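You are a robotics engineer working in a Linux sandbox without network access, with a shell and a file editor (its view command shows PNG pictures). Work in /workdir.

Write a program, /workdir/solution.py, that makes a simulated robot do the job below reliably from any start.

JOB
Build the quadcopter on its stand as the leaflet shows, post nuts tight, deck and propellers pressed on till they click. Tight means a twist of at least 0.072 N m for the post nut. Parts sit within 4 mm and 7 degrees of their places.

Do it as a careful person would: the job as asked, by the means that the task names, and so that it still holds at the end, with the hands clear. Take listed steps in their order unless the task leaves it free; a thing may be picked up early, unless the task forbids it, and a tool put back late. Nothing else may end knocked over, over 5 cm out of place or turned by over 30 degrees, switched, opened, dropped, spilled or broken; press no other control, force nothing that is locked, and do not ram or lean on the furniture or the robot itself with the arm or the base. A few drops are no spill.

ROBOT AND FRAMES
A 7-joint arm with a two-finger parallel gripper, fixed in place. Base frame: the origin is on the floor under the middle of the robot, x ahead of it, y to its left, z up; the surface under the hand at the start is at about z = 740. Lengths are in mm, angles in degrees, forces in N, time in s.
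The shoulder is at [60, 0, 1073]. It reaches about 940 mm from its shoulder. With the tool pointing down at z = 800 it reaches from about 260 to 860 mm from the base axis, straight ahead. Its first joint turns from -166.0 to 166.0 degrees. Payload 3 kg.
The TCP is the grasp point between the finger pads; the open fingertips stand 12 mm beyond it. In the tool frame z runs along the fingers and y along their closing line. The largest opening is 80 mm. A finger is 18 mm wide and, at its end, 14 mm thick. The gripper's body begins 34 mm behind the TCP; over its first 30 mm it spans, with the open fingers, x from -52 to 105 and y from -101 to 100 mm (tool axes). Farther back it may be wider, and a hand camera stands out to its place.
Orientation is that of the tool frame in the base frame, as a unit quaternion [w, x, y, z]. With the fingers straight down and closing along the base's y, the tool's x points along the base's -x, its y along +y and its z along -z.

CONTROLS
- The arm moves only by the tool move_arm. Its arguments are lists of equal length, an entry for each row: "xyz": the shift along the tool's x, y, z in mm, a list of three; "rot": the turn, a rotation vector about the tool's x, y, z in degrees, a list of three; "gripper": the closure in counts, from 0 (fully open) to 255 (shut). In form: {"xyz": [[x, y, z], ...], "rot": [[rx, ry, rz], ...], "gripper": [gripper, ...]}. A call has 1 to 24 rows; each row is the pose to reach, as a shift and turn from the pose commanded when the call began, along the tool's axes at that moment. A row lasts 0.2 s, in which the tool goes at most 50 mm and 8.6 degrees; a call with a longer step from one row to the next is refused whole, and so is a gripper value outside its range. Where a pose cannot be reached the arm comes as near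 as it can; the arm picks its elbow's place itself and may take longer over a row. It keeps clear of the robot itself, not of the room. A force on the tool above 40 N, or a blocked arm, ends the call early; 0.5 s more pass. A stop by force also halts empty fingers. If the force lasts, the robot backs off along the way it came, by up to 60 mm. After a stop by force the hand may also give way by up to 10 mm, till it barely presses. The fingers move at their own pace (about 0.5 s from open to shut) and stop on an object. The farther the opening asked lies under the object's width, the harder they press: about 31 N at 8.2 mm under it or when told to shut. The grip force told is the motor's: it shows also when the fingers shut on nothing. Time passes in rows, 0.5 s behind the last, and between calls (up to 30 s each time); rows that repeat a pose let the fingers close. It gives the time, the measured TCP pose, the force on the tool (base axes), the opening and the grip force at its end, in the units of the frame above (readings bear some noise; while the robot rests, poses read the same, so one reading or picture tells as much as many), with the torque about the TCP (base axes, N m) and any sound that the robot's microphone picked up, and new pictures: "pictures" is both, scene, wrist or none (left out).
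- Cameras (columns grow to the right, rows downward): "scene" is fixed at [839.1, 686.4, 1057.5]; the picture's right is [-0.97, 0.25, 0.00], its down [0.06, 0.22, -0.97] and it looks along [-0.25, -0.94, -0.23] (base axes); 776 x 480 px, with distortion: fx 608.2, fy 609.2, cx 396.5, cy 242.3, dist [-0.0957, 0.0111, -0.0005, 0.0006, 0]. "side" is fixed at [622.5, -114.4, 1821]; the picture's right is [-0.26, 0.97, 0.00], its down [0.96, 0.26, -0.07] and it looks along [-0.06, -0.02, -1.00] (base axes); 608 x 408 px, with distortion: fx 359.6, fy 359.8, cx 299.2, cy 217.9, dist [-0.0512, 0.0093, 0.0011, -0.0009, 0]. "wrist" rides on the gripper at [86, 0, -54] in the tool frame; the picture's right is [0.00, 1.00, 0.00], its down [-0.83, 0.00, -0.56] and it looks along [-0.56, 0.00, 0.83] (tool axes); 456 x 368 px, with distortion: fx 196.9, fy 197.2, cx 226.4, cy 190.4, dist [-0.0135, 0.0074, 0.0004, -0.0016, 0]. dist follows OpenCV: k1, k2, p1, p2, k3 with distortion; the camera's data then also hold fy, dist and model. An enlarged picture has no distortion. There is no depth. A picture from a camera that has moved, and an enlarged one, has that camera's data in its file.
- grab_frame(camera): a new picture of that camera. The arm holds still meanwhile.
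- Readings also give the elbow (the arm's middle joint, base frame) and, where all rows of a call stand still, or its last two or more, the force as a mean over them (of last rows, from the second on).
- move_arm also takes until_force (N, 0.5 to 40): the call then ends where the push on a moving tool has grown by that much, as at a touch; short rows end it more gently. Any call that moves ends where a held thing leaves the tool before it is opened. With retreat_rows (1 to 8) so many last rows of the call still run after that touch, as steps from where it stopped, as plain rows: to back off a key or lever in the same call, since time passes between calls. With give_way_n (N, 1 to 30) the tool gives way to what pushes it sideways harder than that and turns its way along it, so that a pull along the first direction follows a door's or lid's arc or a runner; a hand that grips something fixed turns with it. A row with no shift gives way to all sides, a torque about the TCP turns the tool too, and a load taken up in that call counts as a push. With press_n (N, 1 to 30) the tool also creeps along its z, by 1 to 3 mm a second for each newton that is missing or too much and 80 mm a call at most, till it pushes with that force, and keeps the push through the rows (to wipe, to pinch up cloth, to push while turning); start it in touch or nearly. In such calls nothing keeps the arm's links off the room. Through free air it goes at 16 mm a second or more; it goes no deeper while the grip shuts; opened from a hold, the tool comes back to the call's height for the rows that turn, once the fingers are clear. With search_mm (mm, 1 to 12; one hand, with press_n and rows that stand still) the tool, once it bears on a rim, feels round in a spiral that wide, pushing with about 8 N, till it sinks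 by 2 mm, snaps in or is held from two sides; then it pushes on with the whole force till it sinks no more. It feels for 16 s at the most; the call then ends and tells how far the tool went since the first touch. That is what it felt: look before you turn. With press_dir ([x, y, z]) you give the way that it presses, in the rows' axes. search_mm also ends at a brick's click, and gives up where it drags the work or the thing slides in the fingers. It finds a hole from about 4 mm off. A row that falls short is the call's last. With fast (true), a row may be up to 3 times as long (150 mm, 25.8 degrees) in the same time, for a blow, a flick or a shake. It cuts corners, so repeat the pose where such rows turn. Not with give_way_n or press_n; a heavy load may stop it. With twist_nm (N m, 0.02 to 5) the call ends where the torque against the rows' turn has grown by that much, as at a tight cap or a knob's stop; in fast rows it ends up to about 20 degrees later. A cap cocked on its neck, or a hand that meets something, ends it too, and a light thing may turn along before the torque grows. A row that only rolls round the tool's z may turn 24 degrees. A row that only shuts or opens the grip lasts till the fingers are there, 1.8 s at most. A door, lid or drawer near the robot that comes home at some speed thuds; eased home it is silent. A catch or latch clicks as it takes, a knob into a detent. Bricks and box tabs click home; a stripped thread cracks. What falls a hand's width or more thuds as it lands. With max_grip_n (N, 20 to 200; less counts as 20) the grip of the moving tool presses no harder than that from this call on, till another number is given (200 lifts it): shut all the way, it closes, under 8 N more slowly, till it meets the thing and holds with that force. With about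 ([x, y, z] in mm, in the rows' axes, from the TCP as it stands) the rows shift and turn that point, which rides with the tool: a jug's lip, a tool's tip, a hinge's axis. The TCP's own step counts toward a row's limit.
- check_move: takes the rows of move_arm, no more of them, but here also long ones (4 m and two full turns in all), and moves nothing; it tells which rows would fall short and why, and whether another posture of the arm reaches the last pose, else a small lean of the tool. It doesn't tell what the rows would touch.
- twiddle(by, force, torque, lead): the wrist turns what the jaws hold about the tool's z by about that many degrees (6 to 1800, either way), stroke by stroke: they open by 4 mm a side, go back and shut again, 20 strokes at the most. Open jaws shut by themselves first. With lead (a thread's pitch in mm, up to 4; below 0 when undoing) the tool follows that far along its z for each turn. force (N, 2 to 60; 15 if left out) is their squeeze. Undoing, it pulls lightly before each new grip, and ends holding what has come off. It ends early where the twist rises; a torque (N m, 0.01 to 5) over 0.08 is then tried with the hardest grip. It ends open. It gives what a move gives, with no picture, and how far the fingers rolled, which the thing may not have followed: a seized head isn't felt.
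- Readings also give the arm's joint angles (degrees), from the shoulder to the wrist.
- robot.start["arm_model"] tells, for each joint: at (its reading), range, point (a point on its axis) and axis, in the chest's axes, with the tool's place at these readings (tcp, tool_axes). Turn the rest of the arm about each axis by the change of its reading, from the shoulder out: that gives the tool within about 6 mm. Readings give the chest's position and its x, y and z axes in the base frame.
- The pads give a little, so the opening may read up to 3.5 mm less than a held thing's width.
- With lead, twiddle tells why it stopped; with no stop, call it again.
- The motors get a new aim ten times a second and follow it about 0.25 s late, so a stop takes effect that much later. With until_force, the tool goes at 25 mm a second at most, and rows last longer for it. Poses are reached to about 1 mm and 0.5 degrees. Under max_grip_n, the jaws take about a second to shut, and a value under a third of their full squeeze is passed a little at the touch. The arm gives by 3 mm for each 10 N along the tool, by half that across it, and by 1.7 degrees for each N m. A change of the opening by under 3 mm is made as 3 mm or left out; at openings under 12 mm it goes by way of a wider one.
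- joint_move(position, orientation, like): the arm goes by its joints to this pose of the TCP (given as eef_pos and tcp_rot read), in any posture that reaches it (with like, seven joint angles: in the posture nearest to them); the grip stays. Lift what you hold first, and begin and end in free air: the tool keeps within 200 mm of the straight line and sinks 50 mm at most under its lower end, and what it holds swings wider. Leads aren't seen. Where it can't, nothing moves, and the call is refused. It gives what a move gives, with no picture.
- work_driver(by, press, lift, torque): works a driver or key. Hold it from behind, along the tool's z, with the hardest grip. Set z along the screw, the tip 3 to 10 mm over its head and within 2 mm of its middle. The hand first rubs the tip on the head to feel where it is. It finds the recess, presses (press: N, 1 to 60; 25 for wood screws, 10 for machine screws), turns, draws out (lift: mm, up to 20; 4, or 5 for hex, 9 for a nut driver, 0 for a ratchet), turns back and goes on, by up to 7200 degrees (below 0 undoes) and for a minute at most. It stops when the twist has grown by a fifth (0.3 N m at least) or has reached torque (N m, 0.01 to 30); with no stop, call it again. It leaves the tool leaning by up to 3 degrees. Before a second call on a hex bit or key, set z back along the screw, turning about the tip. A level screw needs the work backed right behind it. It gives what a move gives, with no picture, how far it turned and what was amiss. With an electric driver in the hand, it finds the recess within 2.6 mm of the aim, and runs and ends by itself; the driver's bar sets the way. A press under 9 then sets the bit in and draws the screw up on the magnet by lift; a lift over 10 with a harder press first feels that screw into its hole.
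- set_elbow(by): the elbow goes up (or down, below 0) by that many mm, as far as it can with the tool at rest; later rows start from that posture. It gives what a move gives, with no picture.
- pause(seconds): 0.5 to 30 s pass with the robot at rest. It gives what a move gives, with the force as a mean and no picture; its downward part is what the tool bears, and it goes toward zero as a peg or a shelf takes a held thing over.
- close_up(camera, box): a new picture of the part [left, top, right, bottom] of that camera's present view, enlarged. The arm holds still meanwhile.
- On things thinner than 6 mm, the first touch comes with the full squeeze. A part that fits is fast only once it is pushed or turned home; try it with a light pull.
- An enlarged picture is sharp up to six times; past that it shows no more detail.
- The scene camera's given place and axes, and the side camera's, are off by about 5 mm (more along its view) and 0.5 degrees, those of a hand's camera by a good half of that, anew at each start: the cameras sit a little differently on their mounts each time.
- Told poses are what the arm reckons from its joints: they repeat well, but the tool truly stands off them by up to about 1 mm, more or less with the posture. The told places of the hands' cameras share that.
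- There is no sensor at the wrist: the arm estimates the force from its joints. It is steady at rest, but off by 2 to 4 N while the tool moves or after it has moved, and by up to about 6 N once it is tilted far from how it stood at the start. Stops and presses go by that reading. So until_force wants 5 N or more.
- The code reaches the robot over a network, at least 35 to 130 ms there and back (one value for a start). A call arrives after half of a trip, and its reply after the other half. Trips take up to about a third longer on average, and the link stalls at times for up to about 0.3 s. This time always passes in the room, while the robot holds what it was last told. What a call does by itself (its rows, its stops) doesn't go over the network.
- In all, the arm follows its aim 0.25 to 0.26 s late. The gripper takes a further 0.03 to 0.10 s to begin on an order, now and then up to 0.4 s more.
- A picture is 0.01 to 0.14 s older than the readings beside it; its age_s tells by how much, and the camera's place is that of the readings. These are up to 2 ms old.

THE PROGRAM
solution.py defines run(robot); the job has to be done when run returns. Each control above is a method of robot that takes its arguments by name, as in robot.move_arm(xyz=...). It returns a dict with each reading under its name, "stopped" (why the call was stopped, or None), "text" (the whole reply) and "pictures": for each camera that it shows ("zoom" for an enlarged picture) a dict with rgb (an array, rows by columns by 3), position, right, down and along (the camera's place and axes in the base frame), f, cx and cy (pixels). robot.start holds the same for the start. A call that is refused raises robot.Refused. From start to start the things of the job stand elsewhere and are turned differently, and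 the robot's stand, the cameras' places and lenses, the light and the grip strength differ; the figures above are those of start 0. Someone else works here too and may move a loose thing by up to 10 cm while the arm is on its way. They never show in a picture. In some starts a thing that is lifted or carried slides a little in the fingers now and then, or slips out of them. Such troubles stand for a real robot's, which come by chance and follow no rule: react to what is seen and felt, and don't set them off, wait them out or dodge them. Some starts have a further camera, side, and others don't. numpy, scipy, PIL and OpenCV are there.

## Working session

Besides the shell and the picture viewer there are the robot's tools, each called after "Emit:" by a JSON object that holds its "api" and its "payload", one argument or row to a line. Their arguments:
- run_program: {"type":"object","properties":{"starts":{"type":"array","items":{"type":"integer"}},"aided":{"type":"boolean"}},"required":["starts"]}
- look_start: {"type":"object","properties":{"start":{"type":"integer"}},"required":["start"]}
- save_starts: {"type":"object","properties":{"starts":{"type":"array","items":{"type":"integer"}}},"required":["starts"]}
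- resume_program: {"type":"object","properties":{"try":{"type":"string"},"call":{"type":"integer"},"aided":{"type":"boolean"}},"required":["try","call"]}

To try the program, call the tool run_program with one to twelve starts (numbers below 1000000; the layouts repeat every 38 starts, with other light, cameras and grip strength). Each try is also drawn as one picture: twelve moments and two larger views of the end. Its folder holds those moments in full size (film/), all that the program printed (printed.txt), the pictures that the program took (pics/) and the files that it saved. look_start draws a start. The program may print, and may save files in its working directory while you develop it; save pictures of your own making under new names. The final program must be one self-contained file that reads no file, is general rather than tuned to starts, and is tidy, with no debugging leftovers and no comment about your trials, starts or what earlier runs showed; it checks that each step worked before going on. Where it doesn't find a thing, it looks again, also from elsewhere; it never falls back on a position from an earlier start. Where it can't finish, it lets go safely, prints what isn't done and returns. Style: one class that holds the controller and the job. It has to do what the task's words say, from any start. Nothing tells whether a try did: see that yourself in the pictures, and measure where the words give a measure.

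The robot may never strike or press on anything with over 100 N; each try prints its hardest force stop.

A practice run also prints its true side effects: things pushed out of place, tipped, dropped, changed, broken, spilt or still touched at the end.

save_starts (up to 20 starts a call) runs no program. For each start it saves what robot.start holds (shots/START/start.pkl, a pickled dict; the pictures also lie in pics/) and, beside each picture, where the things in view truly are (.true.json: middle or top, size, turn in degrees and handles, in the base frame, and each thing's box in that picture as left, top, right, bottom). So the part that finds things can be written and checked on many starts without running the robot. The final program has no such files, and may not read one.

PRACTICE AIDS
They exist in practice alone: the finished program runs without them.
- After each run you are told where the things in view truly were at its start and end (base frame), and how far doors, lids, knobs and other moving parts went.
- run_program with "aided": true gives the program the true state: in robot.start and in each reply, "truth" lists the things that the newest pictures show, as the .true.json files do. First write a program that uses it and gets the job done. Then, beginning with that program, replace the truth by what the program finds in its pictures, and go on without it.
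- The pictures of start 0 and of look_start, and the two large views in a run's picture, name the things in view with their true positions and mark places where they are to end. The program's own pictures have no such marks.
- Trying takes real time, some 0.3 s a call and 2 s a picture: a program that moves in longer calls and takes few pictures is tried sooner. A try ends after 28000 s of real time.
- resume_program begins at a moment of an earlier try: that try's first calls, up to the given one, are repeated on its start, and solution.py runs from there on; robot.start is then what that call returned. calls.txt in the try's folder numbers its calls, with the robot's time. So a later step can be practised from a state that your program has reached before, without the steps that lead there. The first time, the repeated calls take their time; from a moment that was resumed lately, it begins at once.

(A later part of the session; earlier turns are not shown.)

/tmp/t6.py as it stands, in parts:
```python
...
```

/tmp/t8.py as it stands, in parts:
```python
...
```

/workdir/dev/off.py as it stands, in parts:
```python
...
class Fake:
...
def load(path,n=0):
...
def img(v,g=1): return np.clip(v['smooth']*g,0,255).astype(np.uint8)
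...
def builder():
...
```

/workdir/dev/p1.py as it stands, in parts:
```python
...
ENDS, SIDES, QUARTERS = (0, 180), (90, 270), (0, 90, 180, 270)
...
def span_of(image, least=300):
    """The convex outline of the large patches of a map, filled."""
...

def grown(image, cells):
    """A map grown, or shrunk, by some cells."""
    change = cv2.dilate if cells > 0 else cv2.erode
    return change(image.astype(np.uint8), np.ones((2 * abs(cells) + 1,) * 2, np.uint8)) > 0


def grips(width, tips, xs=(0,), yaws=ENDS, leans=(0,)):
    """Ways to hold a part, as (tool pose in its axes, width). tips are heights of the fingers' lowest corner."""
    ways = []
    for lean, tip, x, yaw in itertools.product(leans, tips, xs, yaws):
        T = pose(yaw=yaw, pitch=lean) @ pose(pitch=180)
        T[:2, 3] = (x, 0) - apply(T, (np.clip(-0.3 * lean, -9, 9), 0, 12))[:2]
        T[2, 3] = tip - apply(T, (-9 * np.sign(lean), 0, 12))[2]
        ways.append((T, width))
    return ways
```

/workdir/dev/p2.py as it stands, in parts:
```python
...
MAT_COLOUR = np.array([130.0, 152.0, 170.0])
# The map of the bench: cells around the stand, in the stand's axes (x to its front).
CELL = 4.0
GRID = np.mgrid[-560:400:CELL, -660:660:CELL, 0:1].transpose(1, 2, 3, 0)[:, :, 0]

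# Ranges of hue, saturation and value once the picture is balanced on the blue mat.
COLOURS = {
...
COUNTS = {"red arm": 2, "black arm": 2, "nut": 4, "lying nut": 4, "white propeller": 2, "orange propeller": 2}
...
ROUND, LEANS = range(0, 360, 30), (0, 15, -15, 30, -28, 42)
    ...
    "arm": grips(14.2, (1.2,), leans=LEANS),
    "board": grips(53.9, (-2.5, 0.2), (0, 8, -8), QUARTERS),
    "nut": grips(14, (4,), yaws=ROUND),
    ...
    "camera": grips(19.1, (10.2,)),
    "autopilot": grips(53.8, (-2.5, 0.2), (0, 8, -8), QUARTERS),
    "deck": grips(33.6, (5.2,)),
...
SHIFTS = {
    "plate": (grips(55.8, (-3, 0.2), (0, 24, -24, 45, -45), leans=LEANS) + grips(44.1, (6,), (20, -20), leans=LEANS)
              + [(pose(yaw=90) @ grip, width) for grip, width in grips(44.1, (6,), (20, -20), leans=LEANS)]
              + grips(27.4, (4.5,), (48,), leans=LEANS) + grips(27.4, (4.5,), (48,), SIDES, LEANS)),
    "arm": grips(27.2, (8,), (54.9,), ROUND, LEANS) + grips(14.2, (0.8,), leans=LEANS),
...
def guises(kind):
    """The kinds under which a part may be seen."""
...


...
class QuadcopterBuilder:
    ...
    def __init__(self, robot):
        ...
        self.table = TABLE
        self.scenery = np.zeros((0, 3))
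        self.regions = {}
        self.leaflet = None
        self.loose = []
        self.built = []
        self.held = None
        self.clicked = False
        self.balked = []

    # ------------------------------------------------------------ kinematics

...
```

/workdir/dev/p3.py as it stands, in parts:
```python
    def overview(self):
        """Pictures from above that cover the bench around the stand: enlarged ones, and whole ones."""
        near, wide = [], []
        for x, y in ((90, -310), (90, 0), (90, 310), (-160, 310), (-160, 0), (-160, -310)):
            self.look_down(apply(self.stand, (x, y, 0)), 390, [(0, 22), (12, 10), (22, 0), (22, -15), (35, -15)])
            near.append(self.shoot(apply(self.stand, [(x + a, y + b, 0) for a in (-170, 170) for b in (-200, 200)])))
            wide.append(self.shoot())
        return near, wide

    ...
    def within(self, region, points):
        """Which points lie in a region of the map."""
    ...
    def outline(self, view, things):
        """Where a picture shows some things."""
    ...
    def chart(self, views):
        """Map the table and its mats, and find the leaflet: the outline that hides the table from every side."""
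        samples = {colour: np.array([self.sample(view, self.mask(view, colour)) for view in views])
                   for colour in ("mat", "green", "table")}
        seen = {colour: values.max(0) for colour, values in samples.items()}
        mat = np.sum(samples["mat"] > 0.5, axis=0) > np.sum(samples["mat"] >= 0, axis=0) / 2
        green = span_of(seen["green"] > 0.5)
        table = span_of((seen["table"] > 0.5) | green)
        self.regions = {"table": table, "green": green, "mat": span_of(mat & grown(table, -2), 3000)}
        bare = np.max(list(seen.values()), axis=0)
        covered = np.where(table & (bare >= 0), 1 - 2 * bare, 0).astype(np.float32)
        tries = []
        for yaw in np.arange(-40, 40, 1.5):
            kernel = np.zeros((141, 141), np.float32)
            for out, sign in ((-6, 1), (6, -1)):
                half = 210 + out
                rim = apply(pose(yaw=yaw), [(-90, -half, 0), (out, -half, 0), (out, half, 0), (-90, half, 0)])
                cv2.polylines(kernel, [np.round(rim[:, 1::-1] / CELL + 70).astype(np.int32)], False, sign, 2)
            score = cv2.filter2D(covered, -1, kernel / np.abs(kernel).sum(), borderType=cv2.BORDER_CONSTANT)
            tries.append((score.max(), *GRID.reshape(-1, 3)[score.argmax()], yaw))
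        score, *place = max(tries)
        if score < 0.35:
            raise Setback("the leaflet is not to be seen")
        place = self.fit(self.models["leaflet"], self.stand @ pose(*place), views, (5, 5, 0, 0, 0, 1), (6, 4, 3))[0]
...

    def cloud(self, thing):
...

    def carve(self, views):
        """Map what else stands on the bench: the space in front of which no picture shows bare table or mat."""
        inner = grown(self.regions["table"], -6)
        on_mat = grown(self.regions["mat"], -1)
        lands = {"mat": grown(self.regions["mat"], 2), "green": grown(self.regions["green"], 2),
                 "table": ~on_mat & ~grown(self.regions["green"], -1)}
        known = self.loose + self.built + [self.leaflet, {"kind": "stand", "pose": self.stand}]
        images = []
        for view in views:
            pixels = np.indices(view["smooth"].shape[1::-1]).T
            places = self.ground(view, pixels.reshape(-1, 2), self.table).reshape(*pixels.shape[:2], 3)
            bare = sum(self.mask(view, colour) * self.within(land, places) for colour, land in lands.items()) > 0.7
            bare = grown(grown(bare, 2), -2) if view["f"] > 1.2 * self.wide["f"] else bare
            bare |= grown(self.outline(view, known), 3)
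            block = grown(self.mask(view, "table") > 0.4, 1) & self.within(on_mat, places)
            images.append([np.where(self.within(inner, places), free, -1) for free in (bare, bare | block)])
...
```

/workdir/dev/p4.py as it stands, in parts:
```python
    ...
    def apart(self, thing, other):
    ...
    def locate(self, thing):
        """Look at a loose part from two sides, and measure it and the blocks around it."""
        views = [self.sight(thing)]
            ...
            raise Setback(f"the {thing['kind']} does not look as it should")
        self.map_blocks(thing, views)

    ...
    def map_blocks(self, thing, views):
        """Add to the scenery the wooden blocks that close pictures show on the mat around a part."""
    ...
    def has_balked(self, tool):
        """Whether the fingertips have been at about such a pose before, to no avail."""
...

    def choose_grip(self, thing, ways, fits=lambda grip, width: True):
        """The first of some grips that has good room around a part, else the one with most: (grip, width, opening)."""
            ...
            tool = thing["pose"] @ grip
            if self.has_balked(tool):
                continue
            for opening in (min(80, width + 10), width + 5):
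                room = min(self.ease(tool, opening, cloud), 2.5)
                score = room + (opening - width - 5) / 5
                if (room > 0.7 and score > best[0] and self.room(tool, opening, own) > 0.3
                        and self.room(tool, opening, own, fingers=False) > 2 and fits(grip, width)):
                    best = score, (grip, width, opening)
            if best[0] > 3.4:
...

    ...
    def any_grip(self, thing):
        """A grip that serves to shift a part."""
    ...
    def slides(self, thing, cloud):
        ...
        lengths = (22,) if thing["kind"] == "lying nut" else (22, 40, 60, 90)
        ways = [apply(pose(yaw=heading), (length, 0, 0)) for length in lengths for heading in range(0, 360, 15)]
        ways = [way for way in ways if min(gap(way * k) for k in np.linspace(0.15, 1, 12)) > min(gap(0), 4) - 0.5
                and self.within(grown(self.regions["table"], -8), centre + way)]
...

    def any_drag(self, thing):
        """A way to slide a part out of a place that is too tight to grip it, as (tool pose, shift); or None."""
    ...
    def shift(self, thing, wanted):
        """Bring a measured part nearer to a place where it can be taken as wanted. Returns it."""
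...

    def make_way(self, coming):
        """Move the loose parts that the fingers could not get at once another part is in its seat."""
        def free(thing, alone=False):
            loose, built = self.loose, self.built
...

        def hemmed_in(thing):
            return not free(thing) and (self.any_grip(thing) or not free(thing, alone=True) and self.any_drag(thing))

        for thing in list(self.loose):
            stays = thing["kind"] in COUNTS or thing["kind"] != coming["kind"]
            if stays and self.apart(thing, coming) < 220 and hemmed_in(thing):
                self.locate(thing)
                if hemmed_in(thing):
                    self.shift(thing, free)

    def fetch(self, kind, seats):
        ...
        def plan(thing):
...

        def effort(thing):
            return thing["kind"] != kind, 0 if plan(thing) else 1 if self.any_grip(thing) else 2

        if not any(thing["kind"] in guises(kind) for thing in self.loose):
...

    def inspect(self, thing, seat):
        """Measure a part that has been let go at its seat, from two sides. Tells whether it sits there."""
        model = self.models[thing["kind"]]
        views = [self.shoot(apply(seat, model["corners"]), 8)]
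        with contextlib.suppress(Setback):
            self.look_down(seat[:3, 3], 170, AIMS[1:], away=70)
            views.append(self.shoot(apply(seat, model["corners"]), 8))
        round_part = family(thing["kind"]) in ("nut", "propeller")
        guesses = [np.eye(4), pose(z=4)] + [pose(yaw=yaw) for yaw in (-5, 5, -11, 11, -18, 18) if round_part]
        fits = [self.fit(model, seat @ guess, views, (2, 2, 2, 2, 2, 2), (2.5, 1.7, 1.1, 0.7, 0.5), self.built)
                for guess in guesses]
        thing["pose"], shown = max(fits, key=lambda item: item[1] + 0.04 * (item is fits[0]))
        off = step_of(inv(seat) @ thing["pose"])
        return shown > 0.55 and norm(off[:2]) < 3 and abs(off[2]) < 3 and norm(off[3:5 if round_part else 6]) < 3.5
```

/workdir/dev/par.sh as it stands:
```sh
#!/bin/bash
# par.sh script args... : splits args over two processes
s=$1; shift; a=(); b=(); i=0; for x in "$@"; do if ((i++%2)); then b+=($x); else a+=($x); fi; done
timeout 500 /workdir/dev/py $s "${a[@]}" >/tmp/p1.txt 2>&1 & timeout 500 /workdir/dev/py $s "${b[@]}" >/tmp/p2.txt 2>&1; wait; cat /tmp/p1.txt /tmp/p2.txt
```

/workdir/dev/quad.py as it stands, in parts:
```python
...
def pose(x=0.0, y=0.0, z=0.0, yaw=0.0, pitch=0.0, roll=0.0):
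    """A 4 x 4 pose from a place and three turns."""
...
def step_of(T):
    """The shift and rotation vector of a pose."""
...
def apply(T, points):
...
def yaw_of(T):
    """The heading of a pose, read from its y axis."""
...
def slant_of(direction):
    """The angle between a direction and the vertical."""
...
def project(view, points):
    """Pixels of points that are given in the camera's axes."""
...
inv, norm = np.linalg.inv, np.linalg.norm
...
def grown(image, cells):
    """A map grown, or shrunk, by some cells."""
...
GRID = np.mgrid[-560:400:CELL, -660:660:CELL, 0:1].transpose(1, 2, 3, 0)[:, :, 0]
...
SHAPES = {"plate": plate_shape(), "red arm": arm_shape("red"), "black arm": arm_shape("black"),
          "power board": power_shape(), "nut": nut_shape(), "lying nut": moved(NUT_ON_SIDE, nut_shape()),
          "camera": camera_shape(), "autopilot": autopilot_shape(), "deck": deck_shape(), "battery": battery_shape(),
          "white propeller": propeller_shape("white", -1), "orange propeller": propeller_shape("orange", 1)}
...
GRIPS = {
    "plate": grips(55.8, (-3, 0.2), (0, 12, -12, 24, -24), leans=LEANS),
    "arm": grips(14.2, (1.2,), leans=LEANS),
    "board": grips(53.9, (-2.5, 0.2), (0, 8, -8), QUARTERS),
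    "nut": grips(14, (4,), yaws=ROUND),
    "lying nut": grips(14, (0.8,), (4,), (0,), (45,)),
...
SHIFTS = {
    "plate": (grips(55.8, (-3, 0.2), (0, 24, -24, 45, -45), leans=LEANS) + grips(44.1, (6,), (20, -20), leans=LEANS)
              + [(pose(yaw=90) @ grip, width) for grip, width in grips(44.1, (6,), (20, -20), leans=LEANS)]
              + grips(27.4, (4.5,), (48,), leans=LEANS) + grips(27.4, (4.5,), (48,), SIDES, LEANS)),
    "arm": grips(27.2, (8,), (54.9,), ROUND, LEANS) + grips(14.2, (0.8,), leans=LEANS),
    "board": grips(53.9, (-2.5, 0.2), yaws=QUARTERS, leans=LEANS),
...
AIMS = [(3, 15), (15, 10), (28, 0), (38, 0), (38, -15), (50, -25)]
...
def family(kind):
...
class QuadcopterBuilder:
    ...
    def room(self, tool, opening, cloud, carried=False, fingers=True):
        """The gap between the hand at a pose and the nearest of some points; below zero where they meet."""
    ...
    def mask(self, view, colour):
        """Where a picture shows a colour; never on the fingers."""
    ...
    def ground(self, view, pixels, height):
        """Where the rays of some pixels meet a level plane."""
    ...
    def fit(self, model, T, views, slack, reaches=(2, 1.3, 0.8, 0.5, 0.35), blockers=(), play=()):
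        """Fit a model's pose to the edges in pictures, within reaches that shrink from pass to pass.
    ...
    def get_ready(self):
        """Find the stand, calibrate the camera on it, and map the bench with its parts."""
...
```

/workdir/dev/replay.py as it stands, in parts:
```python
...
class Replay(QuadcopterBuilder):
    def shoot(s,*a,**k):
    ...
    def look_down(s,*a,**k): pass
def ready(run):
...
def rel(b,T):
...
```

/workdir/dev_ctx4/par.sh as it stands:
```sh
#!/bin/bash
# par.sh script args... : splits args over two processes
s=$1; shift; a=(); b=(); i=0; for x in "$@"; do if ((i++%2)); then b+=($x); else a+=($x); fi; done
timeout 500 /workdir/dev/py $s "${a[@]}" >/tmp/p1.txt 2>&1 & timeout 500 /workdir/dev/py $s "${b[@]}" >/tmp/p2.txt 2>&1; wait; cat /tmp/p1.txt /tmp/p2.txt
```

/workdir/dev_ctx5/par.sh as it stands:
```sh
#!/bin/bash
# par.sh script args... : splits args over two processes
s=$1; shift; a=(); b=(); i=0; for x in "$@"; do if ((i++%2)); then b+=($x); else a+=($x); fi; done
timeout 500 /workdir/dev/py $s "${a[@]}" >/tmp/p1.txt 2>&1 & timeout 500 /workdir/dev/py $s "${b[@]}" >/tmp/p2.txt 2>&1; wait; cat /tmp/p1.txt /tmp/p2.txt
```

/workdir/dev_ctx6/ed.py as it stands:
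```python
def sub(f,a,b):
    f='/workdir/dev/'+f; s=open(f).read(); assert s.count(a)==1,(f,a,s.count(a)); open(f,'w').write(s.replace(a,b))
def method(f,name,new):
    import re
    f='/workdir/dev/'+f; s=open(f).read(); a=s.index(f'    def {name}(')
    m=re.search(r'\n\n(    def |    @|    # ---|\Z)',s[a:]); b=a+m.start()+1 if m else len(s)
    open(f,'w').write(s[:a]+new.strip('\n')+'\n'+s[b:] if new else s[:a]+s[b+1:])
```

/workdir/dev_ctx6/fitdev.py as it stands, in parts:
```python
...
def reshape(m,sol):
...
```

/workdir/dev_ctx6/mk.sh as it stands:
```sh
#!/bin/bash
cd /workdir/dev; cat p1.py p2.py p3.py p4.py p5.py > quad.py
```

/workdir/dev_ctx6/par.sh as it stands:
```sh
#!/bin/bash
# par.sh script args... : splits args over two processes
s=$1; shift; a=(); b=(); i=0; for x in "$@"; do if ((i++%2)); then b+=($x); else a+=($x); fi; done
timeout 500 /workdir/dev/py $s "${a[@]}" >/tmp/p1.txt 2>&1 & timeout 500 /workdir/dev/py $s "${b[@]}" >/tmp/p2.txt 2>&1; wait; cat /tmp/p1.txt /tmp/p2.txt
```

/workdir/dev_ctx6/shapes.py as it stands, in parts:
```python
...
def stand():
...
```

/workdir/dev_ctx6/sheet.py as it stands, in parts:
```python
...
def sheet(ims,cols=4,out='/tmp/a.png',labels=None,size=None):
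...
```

View /tmp/a.png

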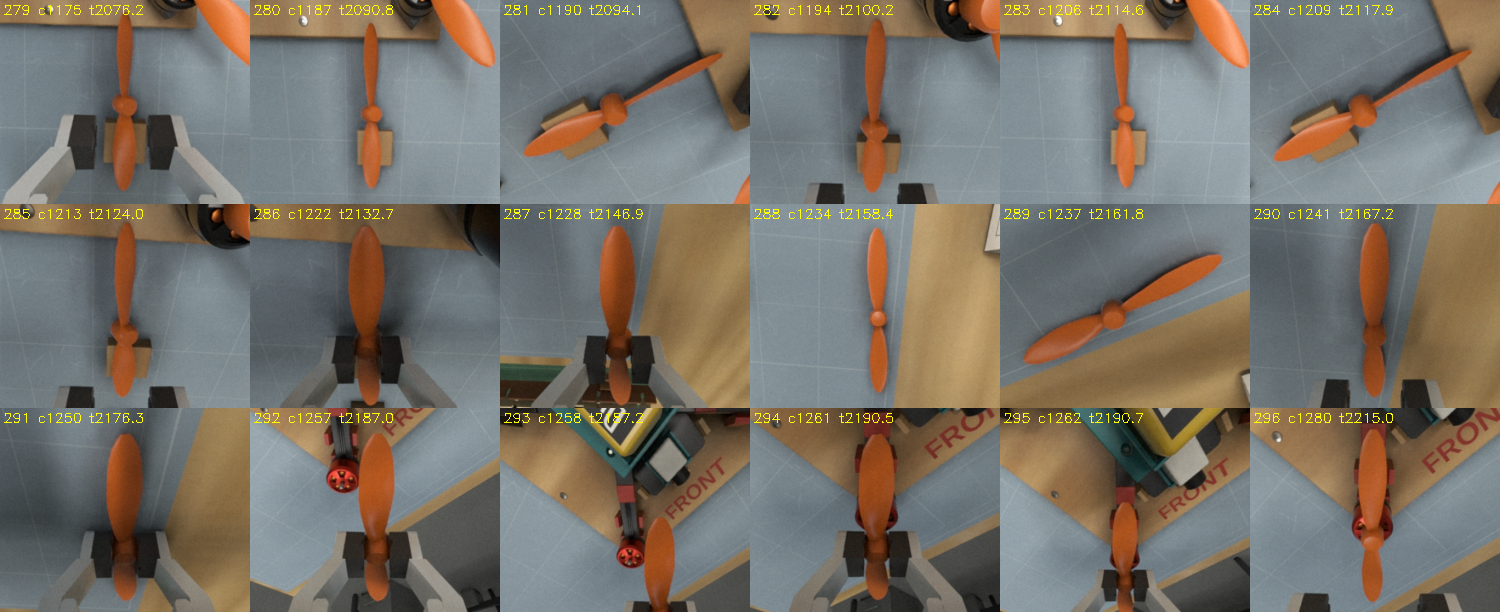

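```bash
cd /workdir; cp -r dev dev_ctx7; cat > /tmp/e1.py <<'E'
from ed import *
# ---- inspect
method('p4.py','inspect','''
    def inspect(self, thing, seat):
        """Measure a part that has been let go at its seat, from two sides or more. Tells whether it sits there."""
        model = self.models[thing["kind"]]
        round_part = family(thing["kind"]) in ("nut", "propeller")
        guesses = [np.eye(4), pose(z=4), pose(z=5, pitch=6), pose(z=5, pitch=-6), *around_seat(round_part)]
        views = [self.shoot(apply(seat, model["corners"]), 8)]
        for enough in (0.6, 0.55, 0.45):
            with contextlib.suppress(Setback):
                self.look_down(seat[:3, 3], 170, AIMS[1:], away=70)
                views.append(self.shoot(apply(seat, model["corners"]), 8))
            fits = [self.fit(model, seat @ guess, views, (2, 2, 2, 2, 2, 2), (2.5, 1.7, 1.1, 0.7, 0.5), self.built)
                    for guess in guesses]
            thing["pose"], shown = max(fits, key=lambda item: item[1] + 0.04 * (item is fits[0]))
            off = step_of(inv(seat) @ thing["pose"])
            if shown > enough and norm(off[:2]) < 3 and abs(off[2]) < 3 and norm(off[3:5 if round_part else 6]) < 3.5:
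                return True
        return False
''')
sub('p4.py','''        guesses = [np.eye(4), pose(z=4), pose(z=5, pitch=6), pose(z=5, pitch=-6), *around_seat(round_part)]
''','''        guesses = ([np.eye(4), pose(z=4), pose(z=5, pitch=6), pose(z=5, pitch=-6)]
                   + [pose(x, y, 3) for x, y in ((5, 0), (-5, 0), (0, 5), (0, -5))]
                   + [pose(yaw=yaw) for yaw in (-5, 5, -11, 11, -18, 18) if round_part])
''')
# ---- bare ground, shared by carve and map_blocks
sub('p3.py','''    def carve(self, views):
        """Map what else stands on the bench: the space in front of which no picture shows bare table or mat."""
        inner = grown(self.regions["table"], -6)
        on_mat = grown(self.regions["mat"], -1)
        lands = {"mat": grown(self.regions["mat"], 2), "green": grown(self.regions["green"], 2),
                 "table": ~on_mat & ~grown(self.regions["green"], -1)}
        known = self.loose + self.built + [self.leaflet, {"kind": "stand", "pose": self.stand}]
        images = []
        for view in views:
            pixels = np.indices(view["smooth"].shape[1::-1]).T
            places = self.ground(view, pixels.reshape(-1, 2), self.table).reshape(*pixels.shape[:2], 3)
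            bare = sum(self.mask(view, colour) * self.within(land, places) for colour, land in lands.items()) > 0.7
            bare = grown(grown(bare, 2), -2) if view["f"] > 1.2 * self.wide["f"] else bare
            bare |= grown(self.outline(view, known), 3)
''','''    def bare(self, view):
        """Where a picture shows the bare table or a mat, and the place on the table behind each pixel."""
        mat, green = self.regions["mat"], self.regions["green"]
        lands = {"mat": grown(mat, 2), "green": grown(green, 2), "table": ~grown(mat, -1) & ~grown(green, -1)}
        pixels = np.indices(view["smooth"].shape[1::-1]).T
        places = self.ground(view, pixels.reshape(-1, 2), self.table).reshape(*pixels.shape[:2], 3)
        bare = sum(self.mask(view, colour) * self.within(land, places) for colour, land in lands.items()) > 0.7
        return grown(grown(bare, 2), -2) if view["f"] > 1.2 * self.wide["f"] else bare, places

    def carve(self, views):
        """Map what else stands on the bench: the space in front of which no picture shows bare table or mat."""
        inner = grown(self.regions["table"], -6)
        on_mat = grown(self.regions["mat"], -1)
        known = self.loose + self.built + [self.leaflet, {"kind": "stand", "pose": self.stand}]
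        images = []
        for view in views:
            bare, places = self.bare(view)
            bare |= grown(self.outline(view, known), 3)
''')
method('p4.py','map_blocks','''
    def lookup(self, view, image, points):
        """Which of some points a picture shows on the set pixels of an image."""
        pixels = project(view, apply(inv(view["told"] @ self.mount), points)).astype(np.float32)
        return cv2.remap(image.astype(np.uint8), pixels, None, cv2.INTER_NEAREST) > 0

    def mend_map(self, thing, views):
        """Correct the scenery around a part by close pictures: drop what they see through, add wooden blocks."""
        middle = self.middle(thing)
        cells = np.mgrid[-90:90:2, -90:90:2, 0:1].T[0] + (*middle[:2], self.table + 10)
        alike = [other for other in self.loose + self.built
                 if {"brass", "orange"} & set(self.patterns[other["kind"]]["groups"])]
        alike.append({"kind": "stand", "pose": self.stand})
        wood = self.within(grown(self.regions["mat"], -3), cells)
        for view in views:
            wood &= self.lookup(view, (self.mask(view, "table") > 0.5) & ~grown(self.outline(view, alike), 4), cells)
            empty = grown(self.bare(view)[0] | grown(self.outline(view, [thing]), 3), -round(view["f"] / 80))
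            gone = norm(self.scenery - middle, axis=1) < 90
            if gone.any():
                gone[gone] = self.lookup(view, empty, self.scenery[None, gone])[0]
            self.scenery = self.scenery[~gone]
        wood = binary_opening(wood, np.ones((3, 3)))
        self.scenery = np.vstack([self.scenery, cells[wood & ~grown(wood, -2)] - (0, 0, 1)])
''')
sub('p4.py','self.map_blocks(thing, views)','self.mend_map(thing, views)')
sub('p4.py','"""Look at a loose part from two sides, and measure it and the blocks around it."""','"""Look at a loose part from two sides, and measure it and what is around it."""')
# ---- propeller drags
sub('p4.py','''        ways = [apply(pose(yaw=heading), (length, 0, 0)) for length in lengths for heading in range(0, 360, 15)]
''','''        # A propeller rolls over unless it is slid about along its blades.
        turns = [turn for turn in range(0, 360, 15) if family(thing["kind"]) != "propeller" or (turn + 30) % 180 <= 60]
        ways = [apply(pose(yaw=yaw_of(thing["pose"]) + turn), (length, 0, 0)) for length in lengths for turn in turns]
''')
# ---- pads must meet the part
sub('p4.py','''    def choose_grip(self, thing, ways''','''    def bites(self, tool, width, own):
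        """Whether the open hand at a pose keeps off a part's points, and both pads would close on them."""
        x, y, z = apply(inv(tool), own).T
        between = y[(np.abs(x) < 9.5) & (z < 11)]
        return (min(between.max(initial=0), -between.min(initial=0)) > width / 2 - 4
                and self.room(tool, width, own, fingers=False) > 2)

    def choose_grip(self, thing, ways''')
sub('p4.py','''            if self.has_balked(tool):
                continue
''','''            if self.has_balked(tool) or not self.bites(tool, width, own):
                continue
''')
sub('p4.py','''                if (room > 0.7 and score > best[0] and self.room(tool, opening, own) > 0.3
                        and self.room(tool, opening, own, fingers=False) > 2 and fits(grip, width)):
''','''                if room > 0.7 and score > best[0] and self.room(tool, opening, own) > 0.3 and fits(grip, width):
''')
sub('p4.py','''"""Whether the open hand at a pose keeps off a part's points, and both pads would close on them."""''','''"""Whether both pads would close on a part's points, with the hand's body clear of them."""''')
E
dev/py /tmp/e1.py && dev/mk.sh && cat > /tmp/t9.py <<'E'
from off import *
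b=builder()
for kind in SHAPES:
    t={'kind':kind,'pose':pose(500,0,740)}; own=b.cloud(t)
    for name,W in (('G',GRIPS),('S',SHIFTS)):
        bad=[]
        for g,w in W[family(kind)]:
            tool=t['pose']@g
            if b.room(tool,w,own,fingers=False)>2 and not b.bites(tool,w,own): bad.append((np.round(g[:3,3],1).tolist(),round(yaw_of(g)),round(slant_of(g[:3,2])),w))
        print(kind,name,len(W[family(kind)]),len(bad),bad[:4])
E
dev/py /tmp/t9.py | cut -c1-240
```

```text
plate G 120 0 []
plate S 192 0 []
red arm G 12 0 []
red arm S 84 0 []
black arm G 12 0 []
black arm S 84 0 []
power board G 24 8 [([8.0, -0.0, 9.5], 90, 0, 53.9), ([8.0, 0.0, 9.5], -90, 0, 53.9), ([-8.0, -0.0, 9.5], 90, 0, 53.9), ([-8.0, 0.0, 9.5], -90, 0, 53.9)]
power board S 48 0 []
nut G 12 0 []
nut S 144 0 []
lying nut G 1 0 []
lying nut S 96 0 []
camera G 2 0 []
camera S 36 0 []
autopilot G 24 8 [([8.0, -0.0, 9.5], 90, 0, 53.8), ([8.0, 0.0, 9.5], -90, 0, 53.8), ([-8.0, -0.0, 9.5], 90, 0, 53.8), ([-8.0, 0.0, 9.5], -90, 0, 53.8)]
autopilot S 48 0 []
deck G 2 0 []
deck S 48 0 []
battery G 8 0 []
battery S 48 0 []
white propeller G 8 0 []
white propeller S 26 0 []
orange propeller G 8 0 []
orange propeller S 26 0 []
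```

```bash
cd /workdir; cat > /tmp/e2.py <<'E'
from ed import *
sub('p1.py','''        ways.append((T, width))
    return ways
''','''        ways.append((T, width))
    return ways


def crosswise(ways):
    """Grips on a square, and the same ones on its other two sides."""
    return [(pose(yaw=turn) @ grip, width) for grip, width in ways for turn in (0, 90)]
''')
sub('p2.py','grips(53.9, (-2.5, 0.2), (0, 8, -8), QUARTERS)','crosswise(grips(53.9, (-2.5, 0.2), (0, 8, -8)))')
sub('p2.py','grips(53.8, (-2.5, 0.2), (0, 8, -8), QUARTERS)','crosswise(grips(53.8, (-2.5, 0.2), (0, 8, -8)))')
sub('p2.py','''    "plate": (grips(55.8, (-3, 0.2), (0, 24, -24, 45, -45), leans=LEANS) + grips(44.1, (6,), (20, -20), leans=LEANS)
              + [(pose(yaw=90) @ grip, width) for grip, width in grips(44.1, (6,), (20, -20), leans=LEANS)]
''','''    "plate": (grips(55.8, (-3, 0.2), (0, 24, -24, 45, -45), leans=LEANS)
              + crosswise(grips(44.1, (6,), (20, -20), leans=LEANS))
''')
sub('p4.py','between = y[(np.abs(x) < 9.5) & (z < 11)]','between = y[(np.abs(x) < 9.5) & (z > -5) & (z < 11)]')
# ---- a part that lies in the seat goes first
sub('p4.py','''        def effort(thing):
            return thing["kind"] != kind, 0 if plan(thing) else 1 if self.any_grip(thing) else 2
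''','''        def effort(thing):
            return not self.is_astray(thing), thing["kind"] != kind, not plan(thing), not self.any_grip(thing)
''')
sub('p4.py','''    def make_way(self, coming):
        """Move the loose parts that the fingers could not get at once another part is in its seat."""
''','''    def is_astray(self, thing):
        """Whether a loose part has come to lie on the stand."""
        return np.abs(apply(inv(self.stand), self.middle(thing))[:2]).max() < 102

    def make_way(self, coming):
        """Move the loose parts that lie on the stand, or that the fingers could not get at once another is seated."""
''')
sub('p4.py','''        def hemmed_in(thing):
            return not free(thing) and (self.any_grip(thing) or not free(thing, alone=True) and self.any_drag(thing))

        for thing in list(self.loose):
            stays = thing["kind"] in COUNTS or thing["kind"] != coming["kind"]
            if stays and self.apart(thing, coming) < 220 and hemmed_in(thing):
                self.locate(thing)
                if hemmed_in(thing):
                    self.shift(thing, free)
''','''        def must_go(thing):
            if self.is_astray(thing):
                return thing["kind"] not in guises(coming["kind"])
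            return not free(thing) and (self.any_grip(thing) or not free(thing, alone=True) and self.any_drag(thing))

        for thing in list(self.loose):
            stays = thing["kind"] in COUNTS or thing["kind"] != coming["kind"]
            if stays and self.apart(thing, coming) < 220 and must_go(thing):
                self.locate(thing)
                if must_go(thing):
                    self.shift(thing, free)
''')
E
dev/py /tmp/e2.py && dev/mk.sh && dev/py /tmp/t9.py | awk '$(NF-1)!=0 || $NF!="[]"' | cut -c1-240; dev/py /tmp/t8.py; dev/py /tmp/t6.py | cut -c1-600
```

```text
22 [-145.66 -311.81    7.61] yaw -17.4 tilt 17.2 table 739.952809272845
plan None
[21.38  6.19 19.96] 0.034087725579090664 44.8748094809146 (44.1, 54.1) tool slant 41.999999999999986
tips z [13.77 13.77 13.77 13.77 13.77 25.81 25.81 25.81 25.81 25.81]
plate edges z [-0.44  2.43 16.06 18.92]
actual tool at hover [-21.13   0.61  -7.31   0.13 -11.98   0.13]
27 [-148.99 -319.81    5.84] yaw -18.5 tilt 13.5 table 739.952809272845
plan None
[48.03  3.09 18.13] -89.99999999999997 28.48811287763493 (27.4, 37.4) tool slant 15.000000000000009
tips z [15.17 15.17 15.17 15.17 15.17 10.51 10.51 10.51 10.51 10.51]
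plate edges z [-0.43  2.49 12.58 15.5 ]
actual tool at hover [  2.49  -2.17   2.8   21.74  44.54 -90.74]
white propeller [ 49.69 244.24  -1.96] yaw 100.1 tilt 0.8
white propeller [120.25 165.32  -1.38] yaw 66.4 tilt 0.5
orange propeller [-227.81  346.65   -1.29] yaw -76.6 tilt 4.1
orange propeller [162.   336.36  -3.19] yaw -74.3 tilt 1.4
before False
[161.1  336.83  -1.47] yaw 105.8 tilt 0.4 -29 after False
[[36, -17, 11], [40, -18, 11], [12, -15, 11], [15, -16, 11], [19, -17, 11], [23, -18, 11], [27, -19, 11], [31, -20, 11], [35, -21, 11], [39, -22, 11], [7, -17, 11], [11, -18, 11], [14, -19, 11], [26, -23, 11], [37, -26, 11], [-14, -16, 11], [-10, -17, 11], [-6, -18, 11], [-2, -19, 11], [2, -20, 11], [6, -21, 11], [9, -22, 11], [21, -26, 11], [33, -29, 11], [36, -30, 11], [-15, -20, 11], [-11, -21, 11], [-7, -22, 11], [-3, -23, 11], [1, -24, 11], [5, -25, 11], [8, -26, 11], [12, -27, 11], [16, -28, 11], [20, -29, 11], [24, -30, 11], [28, -32, 11], [31, -33, 11], [35, -34, 11], [0, -28, 11], [3,
```

View /tmp/a.png

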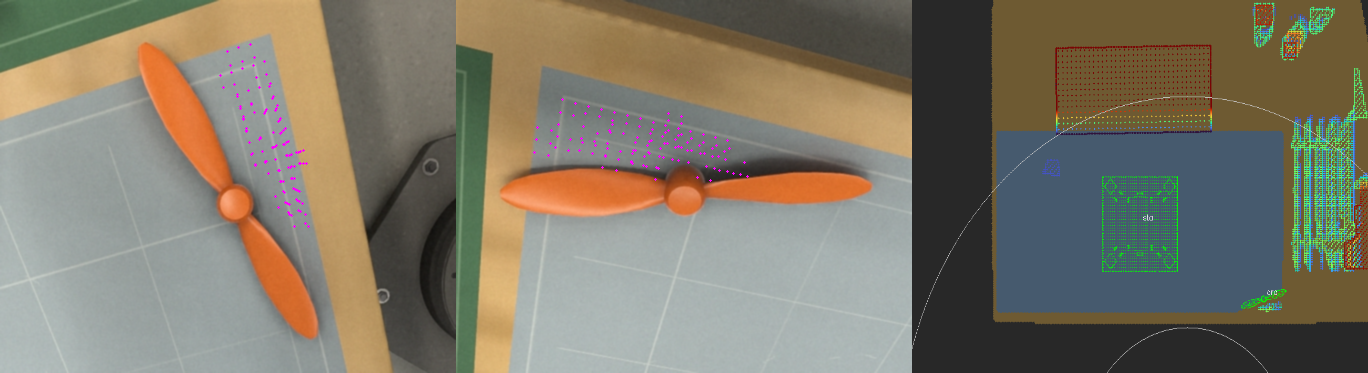

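```bash
cd /workdir; cat > /tmp/t10.py <<'E'
from replay import *
b=ready('021_start27')
print(b.gains,b.regions['green'].sum())
b.width=40; b.i=267; vs=[b.shoot(),b.shoot()]; ims=[]
for v,pts in zip(vs,([(270,130),(290,190),(150,250),(60,300),(20,20)],[(120,140),(220,150),(250,300),(10,200)])):
    b.mask(v,'mat')
    for x,y in pts: print((x,y),v['masks']['hsv'][y-3:y+4,x-3:x+4].reshape(-1,3).mean(0))
    ims.append(np.dstack([b.bare(v)[0]*255]*3).astype(np.uint8))
b.i=0
for i in (2,4,6,8,10,12):
    b.i=i+1; v=b.shoot(); ims.append(img(v,b.gains))
sheet(ims,4)
E
dev/py /tmp/t10.py
```

```text
[0.88 0.96 1.08] 6657
(270, 130) [206.91   0.19 171.59]
(290, 190) [207.35   0.21 160.45]
(150, 250) [206.39   0.22 168.46]
(60, 300) [206.33   0.22 189.26]
(20, 20) [147.39   0.35 106.24]
(120, 140) [206.04   0.2  143.27]
(220, 150) [205.74   0.2  127.63]
(250, 300) [206.23   0.22 191.61]
(10, 200) [146.75   0.35 112.47]
```

View /tmp/a.png

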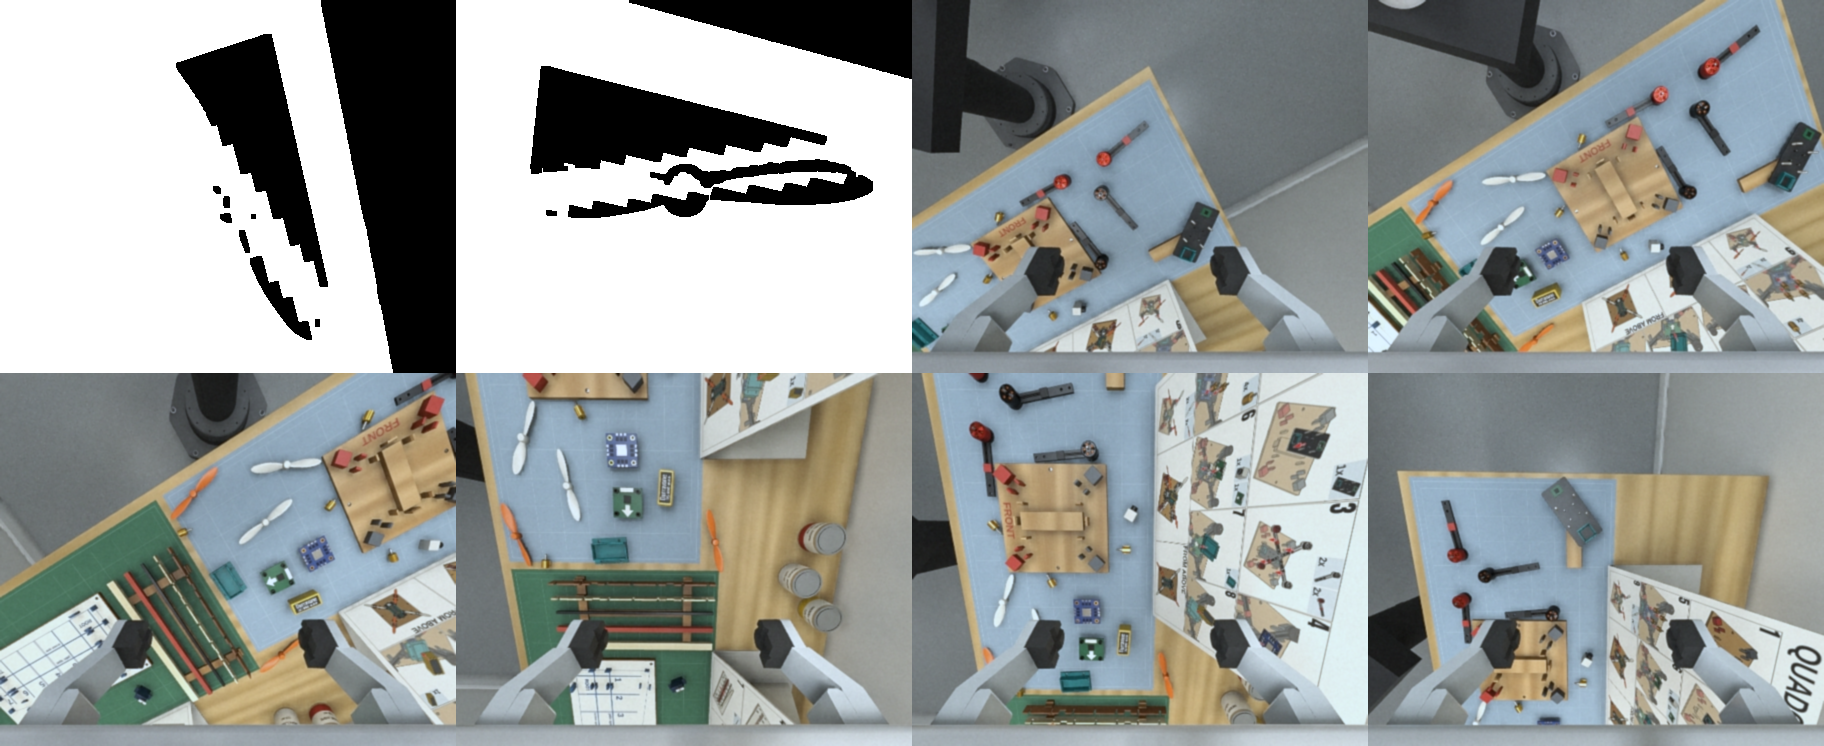

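```bash
cd /workdir; cat > /tmp/t11.py <<'E'
from off import *
for f in sorted(glob.glob('/workdir/runs/0[12]*/state_ready.pkl')):
    d=pickle.load(open(f,'rb')); out=[]
    if f.split('/')[3][:3] not in ('014','018','020','021'): continue
    for k in ('mat','green','table'):
        r=d['regions'][k]
        if not r.any(): out.append(f'{k} -'); continue
        c,(w,h),a=cv2.minAreaRect(np.argwhere(r)[:,::-1].astype(np.int32))
        out.append(f'{k} {max(w,h)*4:.0f}x{min(w,h)*4:.0f} a{(a+45)%90-45:.0f} {r.sum()/(w+1)/(h+1):.3f}')
    print(f.split('/')[3],*out)
E
dev/py /tmp/t11.py
```

```text
014_start0 mat 780x388 a0 0.986 green 424x248 a0 0.996 table 1056x772 a0 0.960
014_start1 mat 780x384 a0 0.997 green 424x248 a0 0.992 table 1076x772 a0 0.952
014_start10 mat 776x384 a0 1.000 green 424x248 a0 0.993 table 1056x772 a0 0.953
014_start11 mat 776x400 a0 0.980 green 424x248 a0 0.997 table 1056x772 a0 0.929
014_start2 mat 776x384 a0 0.999 green 424x248 a0 0.858 table 1056x772 a0 0.943
014_start3 mat 776x384 a0 1.000 green 424x248 a0 0.990 table 1056x760 a0 0.955
014_start4 mat 776x388 a0 0.996 green 424x248 a0 0.987 table 1056x768 a0 0.915
014_start5 mat 776x384 a0 0.996 green 424x248 a0 0.991 table 1056x772 a0 0.964
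014_start6 mat 784x384 a0 0.995 green 424x248 a0 0.995 table 1056x700 a0 0.976
014_start7 mat 780x384 a0 0.997 green 424x248 a0 0.990 table 1088x776 a0 0.954
014_start8 mat 792x384 a0 0.987 green 424x248 a0 0.836 table 1060x768 a0 0.923
014_start9 mat 780x384 a0 0.997 green 424x248 a0 0.995 table 1056x768 a0 0.948
018_start13 mat 776x384 a0 1.000 green 424x248 a0 0.987 table 1060x772 a0 0.930
018_start17 mat 776x384 a0 1.000 green 424x252 a0 0.987 table 1056x760 a0 0.957
018_start18 mat 776x384 a0 1.000 green 424x248 a0 0.998 table 1056x772 a0 0.970
018_start19 mat 776x468 a0 0.910 green 424x248 a0 0.995 table 1056x748 a0 0.961
018_start20 mat 776x384 a0 1.000 green 424x252 a0 0.982 table 1144x772 a0 0.935
018_start21 mat 776x384 a0 1.000 green 424x248 a0 0.991 table 1056x772 a0 0.973
018_start22 mat 776x388 a0 0.995 green 424x248 a0 0.989 table 1068x772 a0 0.966
018_start23 mat 776x384 a0 1.000 green 424x248 a0 0.995 table 1064x772 a0 0.949
018_start24 mat 792x392 a0 0.967 green 424x248 a0 0.990 table 1056x772 a0 0.952
018_start25 mat 776x388 a0 0.995 green 424x248 a0 0.872 table 1056x716 a0 0.959
018_start52 mat 780x416 a0 0.959 green 424x248 a0 0.995 table 1056x772 a0 0.980
020_start20 mat 776x384 a0 1.000 green 424x248 a0 0.991 table 1136x772 a0 0.938
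020_start38 mat 776x388 a0 0.988 green 424x248 a0 0.992 table 1056x768 a0 0.936
020_start39 mat 784x384 a0 0.994 green 424x248 a0 0.994 table 1056x772 a0 0.954
020_start40 mat 776x384 a0 1.000 green 424x248 a0 0.990 table 1056x772 a0 0.956
020_start41 mat 776x384 a0 0.999 green 424x248 a0 0.989 table 1056x780 a0 0.952
020_start42 mat 776x388 a0 0.995 green 424x248 a0 0.987 table 1056x720 a0 0.984
020_start43 mat 776x384 a0 0.995 green 424x248 a0 0.864 table 1056x772 a0 0.934
020_start44 mat 776x384 a0 0.999 green 424x248 a0 0.989 table 1068x776 a0 0.947
020_start45 mat 780x384 a0 0.997 green 424x248 a0 0.991 table 1056x764 a0 0.908
020_start46 mat 776x384 a0 0.997 green 424x248 a0 0.992 table 1056x772 a0 0.965
020_start47 mat 776x384 a0 1.000 green 424x248 a0 0.991 table 1056x756 a0 0.959
020_start48 mat 776x384 a0 1.000 green 424x248 a0 0.990 table 1056x772 a0 0.974
021_start26 mat 780x420 a0 0.960 green 424x248 a0 0.990 table 1056x772 a0 0.934
021_start27 mat 776x384 a0 0.988 green 424x248 a0 0.988 table 1056x736 a0 0.961
021_start30 mat 776x388 a0 0.995 green 424x248 a0 0.995 table 1056x760 a0 0.926
```

```bash
cd /workdir; cat > /tmp/e3.py <<'E'
from ed import *
sub('p1.py','''def grown(image, cells):''','''def rectangle_of(image):
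    """The rectangle from the first to the last well filled row and column of a map."""
    lines = [counts > 0.45 * counts.max() for counts in (image.sum(1), image.sum(0))]
    return np.outer(*[np.maximum.accumulate(line) & np.maximum.accumulate(line[::-1])[::-1] for line in lines])


def grown(image, cells):''')
sub('p3.py','''        self.regions = {"table": table, "green": green, "mat": span_of(mat & grown(table, -2), 3000)}
''','''        mat = rectangle_of(mat & span_of(mat & grown(table, -2), 3000))
        self.regions = {"table": table, "green": green, "mat": mat}
''')
E
dev/py /tmp/e3.py && dev/mk.sh; ls shots | tr '\n' ' '; cat > /tmp/t12.py <<'E'
from replay import *
import os
class Done(Exception): pass
class R(Replay):
    def take_stock(s,*a): raise Done
for run in sys.argv[1:]:
    n=int(run.split('start')[1])
    b=R(Fake(n)); b.run=run; b.i=0
    try: b.get_ready()
    except Done: pass
    except Exception as e: print(run,'ERR',e); continue
    P=GRID[b.regions['mat']]; print(run,P.min(0)[:2],P.max(0)[:2],np.ptp(P,axis=0)[:2],flush=True)
E
ls runs | grep -E "^(018|020|021)" | tr '\n' ' '
```

```text
0 1 10 11 12 13 14 15 16 17 18 19 2 26 27 3 30 31 35 4 48 5 6 7 8 9 018_start13 018_start17 018_start18 018_start19 018_start20 018_start21 018_start22 018_start23 018_start24 018_start25 018_start48 018_start52 020_start20 020_start38 020_start39 020_start40 020_start41 020_start42 020_start43 020_start44 020_start45 020_start46 020_start47 020_start48 021_start26 021_start27 021_start28 021_start29 021_start30 021_start31 021_start32 021_start33 021_start34 021_start35 021_start36 021_start37 
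```

Emit:
{"api": "save_starts", "payload": {
  "starts": [38,39,40,41,42,43,44,45,46,47,48,52]
}}

```text
shots/38: start.pkl, pics/000_scene.true.json, pics/000_wrist.true.json, pics/000_side.true.json
shots/39: start.pkl, pics/000_scene.true.json, pics/000_wrist.true.json, pics/000_side.true.json
shots/40: start.pkl, pics/000_scene.true.json, pics/000_wrist.true.json, pics/000_side.true.json
shots/41: start.pkl, pics/000_scene.true.json, pics/000_wrist.true.json, pics/000_side.true.json
shots/42: start.pkl, pics/000_scene.true.json, pics/000_wrist.true.json, pics/000_side.true.json
shots/43: start.pkl, pics/000_scene.true.json, pics/000_wrist.true.json, pics/000_side.true.json
shots/44: start.pkl, pics/000_scene.true.json, pics/000_wrist.true.json, pics/000_side.true.json
shots/45: start.pkl, pics/000_scene.true.json, pics/000_wrist.true.json, pics/000_side.true.json
shots/46: start.pkl, pics/000_scene.true.json, pics/000_wrist.true.json, pics/000_side.true.json
shots/47: start.pkl, pics/000_scene.true.json, pics/000_wrist.true.json, pics/000_side.true.json
shots/48: start.pkl, pics/000_scene.true.json, pics/000_wrist.true.json, pics/000_side.true.json
shots/52: start.pkl, pics/000_scene.true.json, pics/000_wrist.true.json, pics/000_side.true.json
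```

```bash
cd /workdir; time dev/par.sh /tmp/t12.py 018_start{13,17,18,19,52} 020_start{38..48} 021_start{26,27,30,31,35}
```

```text
018_start13 [-196. -388.] [188. 388.] [384. 776.]
018_start18 [-196. -388.] [188. 388.] [384. 776.]
018_start52 [-196. -388.] [188. 388.] [384. 776.]
020_start39 [-196. -384.] [188. 388.] [384. 772.]
020_start41 [-196. -388.] [188. 384.] [384. 772.]
020_start43 [-196. -388.] [188. 388.] [384. 776.]
020_start45 [-196. -388.] [188. 388.] [384. 776.]
020_start47 [-196. -388.] [188. 388.] [384. 776.]
021_start26 [-196. -388.] [188. 388.] [384. 776.]
021_start30 [-196. -388.] [188. 388.] [384. 776.]
021_start35 [-196. -388.] [188. 388.] [384. 776.]
018_start17 [-196. -388.] [188. 388.] [384. 776.]
018_start19 [-196. -388.] [188. 388.] [384. 776.]
020_start38 [-196. -388.] [188. 388.] [384. 776.]
020_start40 [-196. -388.] [188. 384.] [384. 772.]
020_start42 [-196. -388.] [188. 384.] [384. 772.]
020_start44 [-196. -388.] [188. 384.] [384. 772.]
020_start46 [-196. -388.] [188. 388.] [384. 776.]
020_start48 [-196. -388.] [188. 384.] [384. 772.]
021_start27 [-196. -388.] [188. 384.] [384. 772.]
021_start31 [-196. -388.] [188. 384.] [384. 772.]
real	0m38.044s
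user	1m10.412s
sys	0m0.919s
```

```bash
cd /workdir; cat > /tmp/e4.py <<'E'
from ed import *
sub('p3.py','''        """Pictures from above that cover the bench around the stand: enlarged ones, and whole ones."""
        near, wide = [], []
        for x, y in ((90, -310), (90, 0), (90, 310), (-160, 310), (-160, 0), (-160, -310)):
''','''        """Pictures from above that cover the bench, from other places each time: enlarged ones, and whole ones."""
        near, wide = [], []
        for x, y in next(self.offsets) + np.array([(90, -310), (90, 0), (90, 310), (-160, 310), (-160, 0), (-160, -310)]):
''')
sub('p3.py','''        for x, y in next(self.offsets) + np.array([(90, -310), (90, 0), (90, 310), (-160, 310), (-160, 0), (-160, -310)]):
''','''        for x, y in OVERVIEW + next(self.offsets):
''')
sub('p2.py','''        self.balked = []
''','''        self.balked = []
        self.offsets = itertools.cycle([(0, 0), (-40, 50), (30, -50)])
''')
sub('p2.py','''# Ranges of hue,''','''OVERVIEW = np.array([(90, -310), (90, 0), (90, 310), (-160, 310), (-160, 0), (-160, -310)])

# Ranges of hue,''')
sub('p2.py','''[:, :, 0]

OVERVIEW''','''[:, :, 0]
OVERVIEW''')
sub('p2.py',"# The map of the bench: cells around the stand, in the stand's axes (x to its front).","# The cells of the bench's map, and the middles of the pictures that cover it, in the stand's axes (x to its front).")
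E
dev/py /tmp/e4.py && dev/mk.sh; rm runs/021_start27/state_ready.pkl; dev/py /tmp/t6.py | cut -c1-400; cat > /tmp/t7.py <<'E'
from replay import *
b=ready('021_start26')
plate={'kind':'plate','pose':b.stand@pose(z=19.3)}
b.loose=[t for t in b.loose if t['kind']!='plate']
b.i=30; b.width=60; print(b.inspect(plate,b.stand@pose(z=19.3)),rel(b,plate['pose']),b.i)
b.built=[plate]
seat=plate['pose']@pose(yaw=45)@pose(58.15,0,3.2)
b.width=19; b.i=40; arm={'kind':'red arm','pose':seat}; print(b.inspect(arm,seat),b.i,step_of(inv(seat)@arm['pose']))
for off in (pose(x=5),pose(y=5),pose(z=-6),pose(z=-5,pitch=-6),pose(yaw=8)):
    b.i=40; print(b.inspect(arm,seat@off),b.i)
E
dev/py /tmp/t7.py
```

```text
pictures used 20 loose 18
white propeller [ 49.69 244.24  -1.96] yaw 100.1 tilt 0.8
white propeller [120.25 165.32  -1.38] yaw 66.4 tilt 0.5
orange propeller [-227.81  346.65   -1.29] yaw -76.6 tilt 4.1
orange propeller [162.   336.36  -3.19] yaw -74.3 tilt 1.4
before True
[161.1  336.83  -1.47] yaw 105.8 tilt 0.4 0 after True
[]
True [-0.46  0.5  18.88] yaw 0.4 tilt 0.6 32
True 43 [-0.78 -0.86 -0.62 -0.99  0.97 -0.47]
False 44
False 44
False 44
False 44
False 44
```

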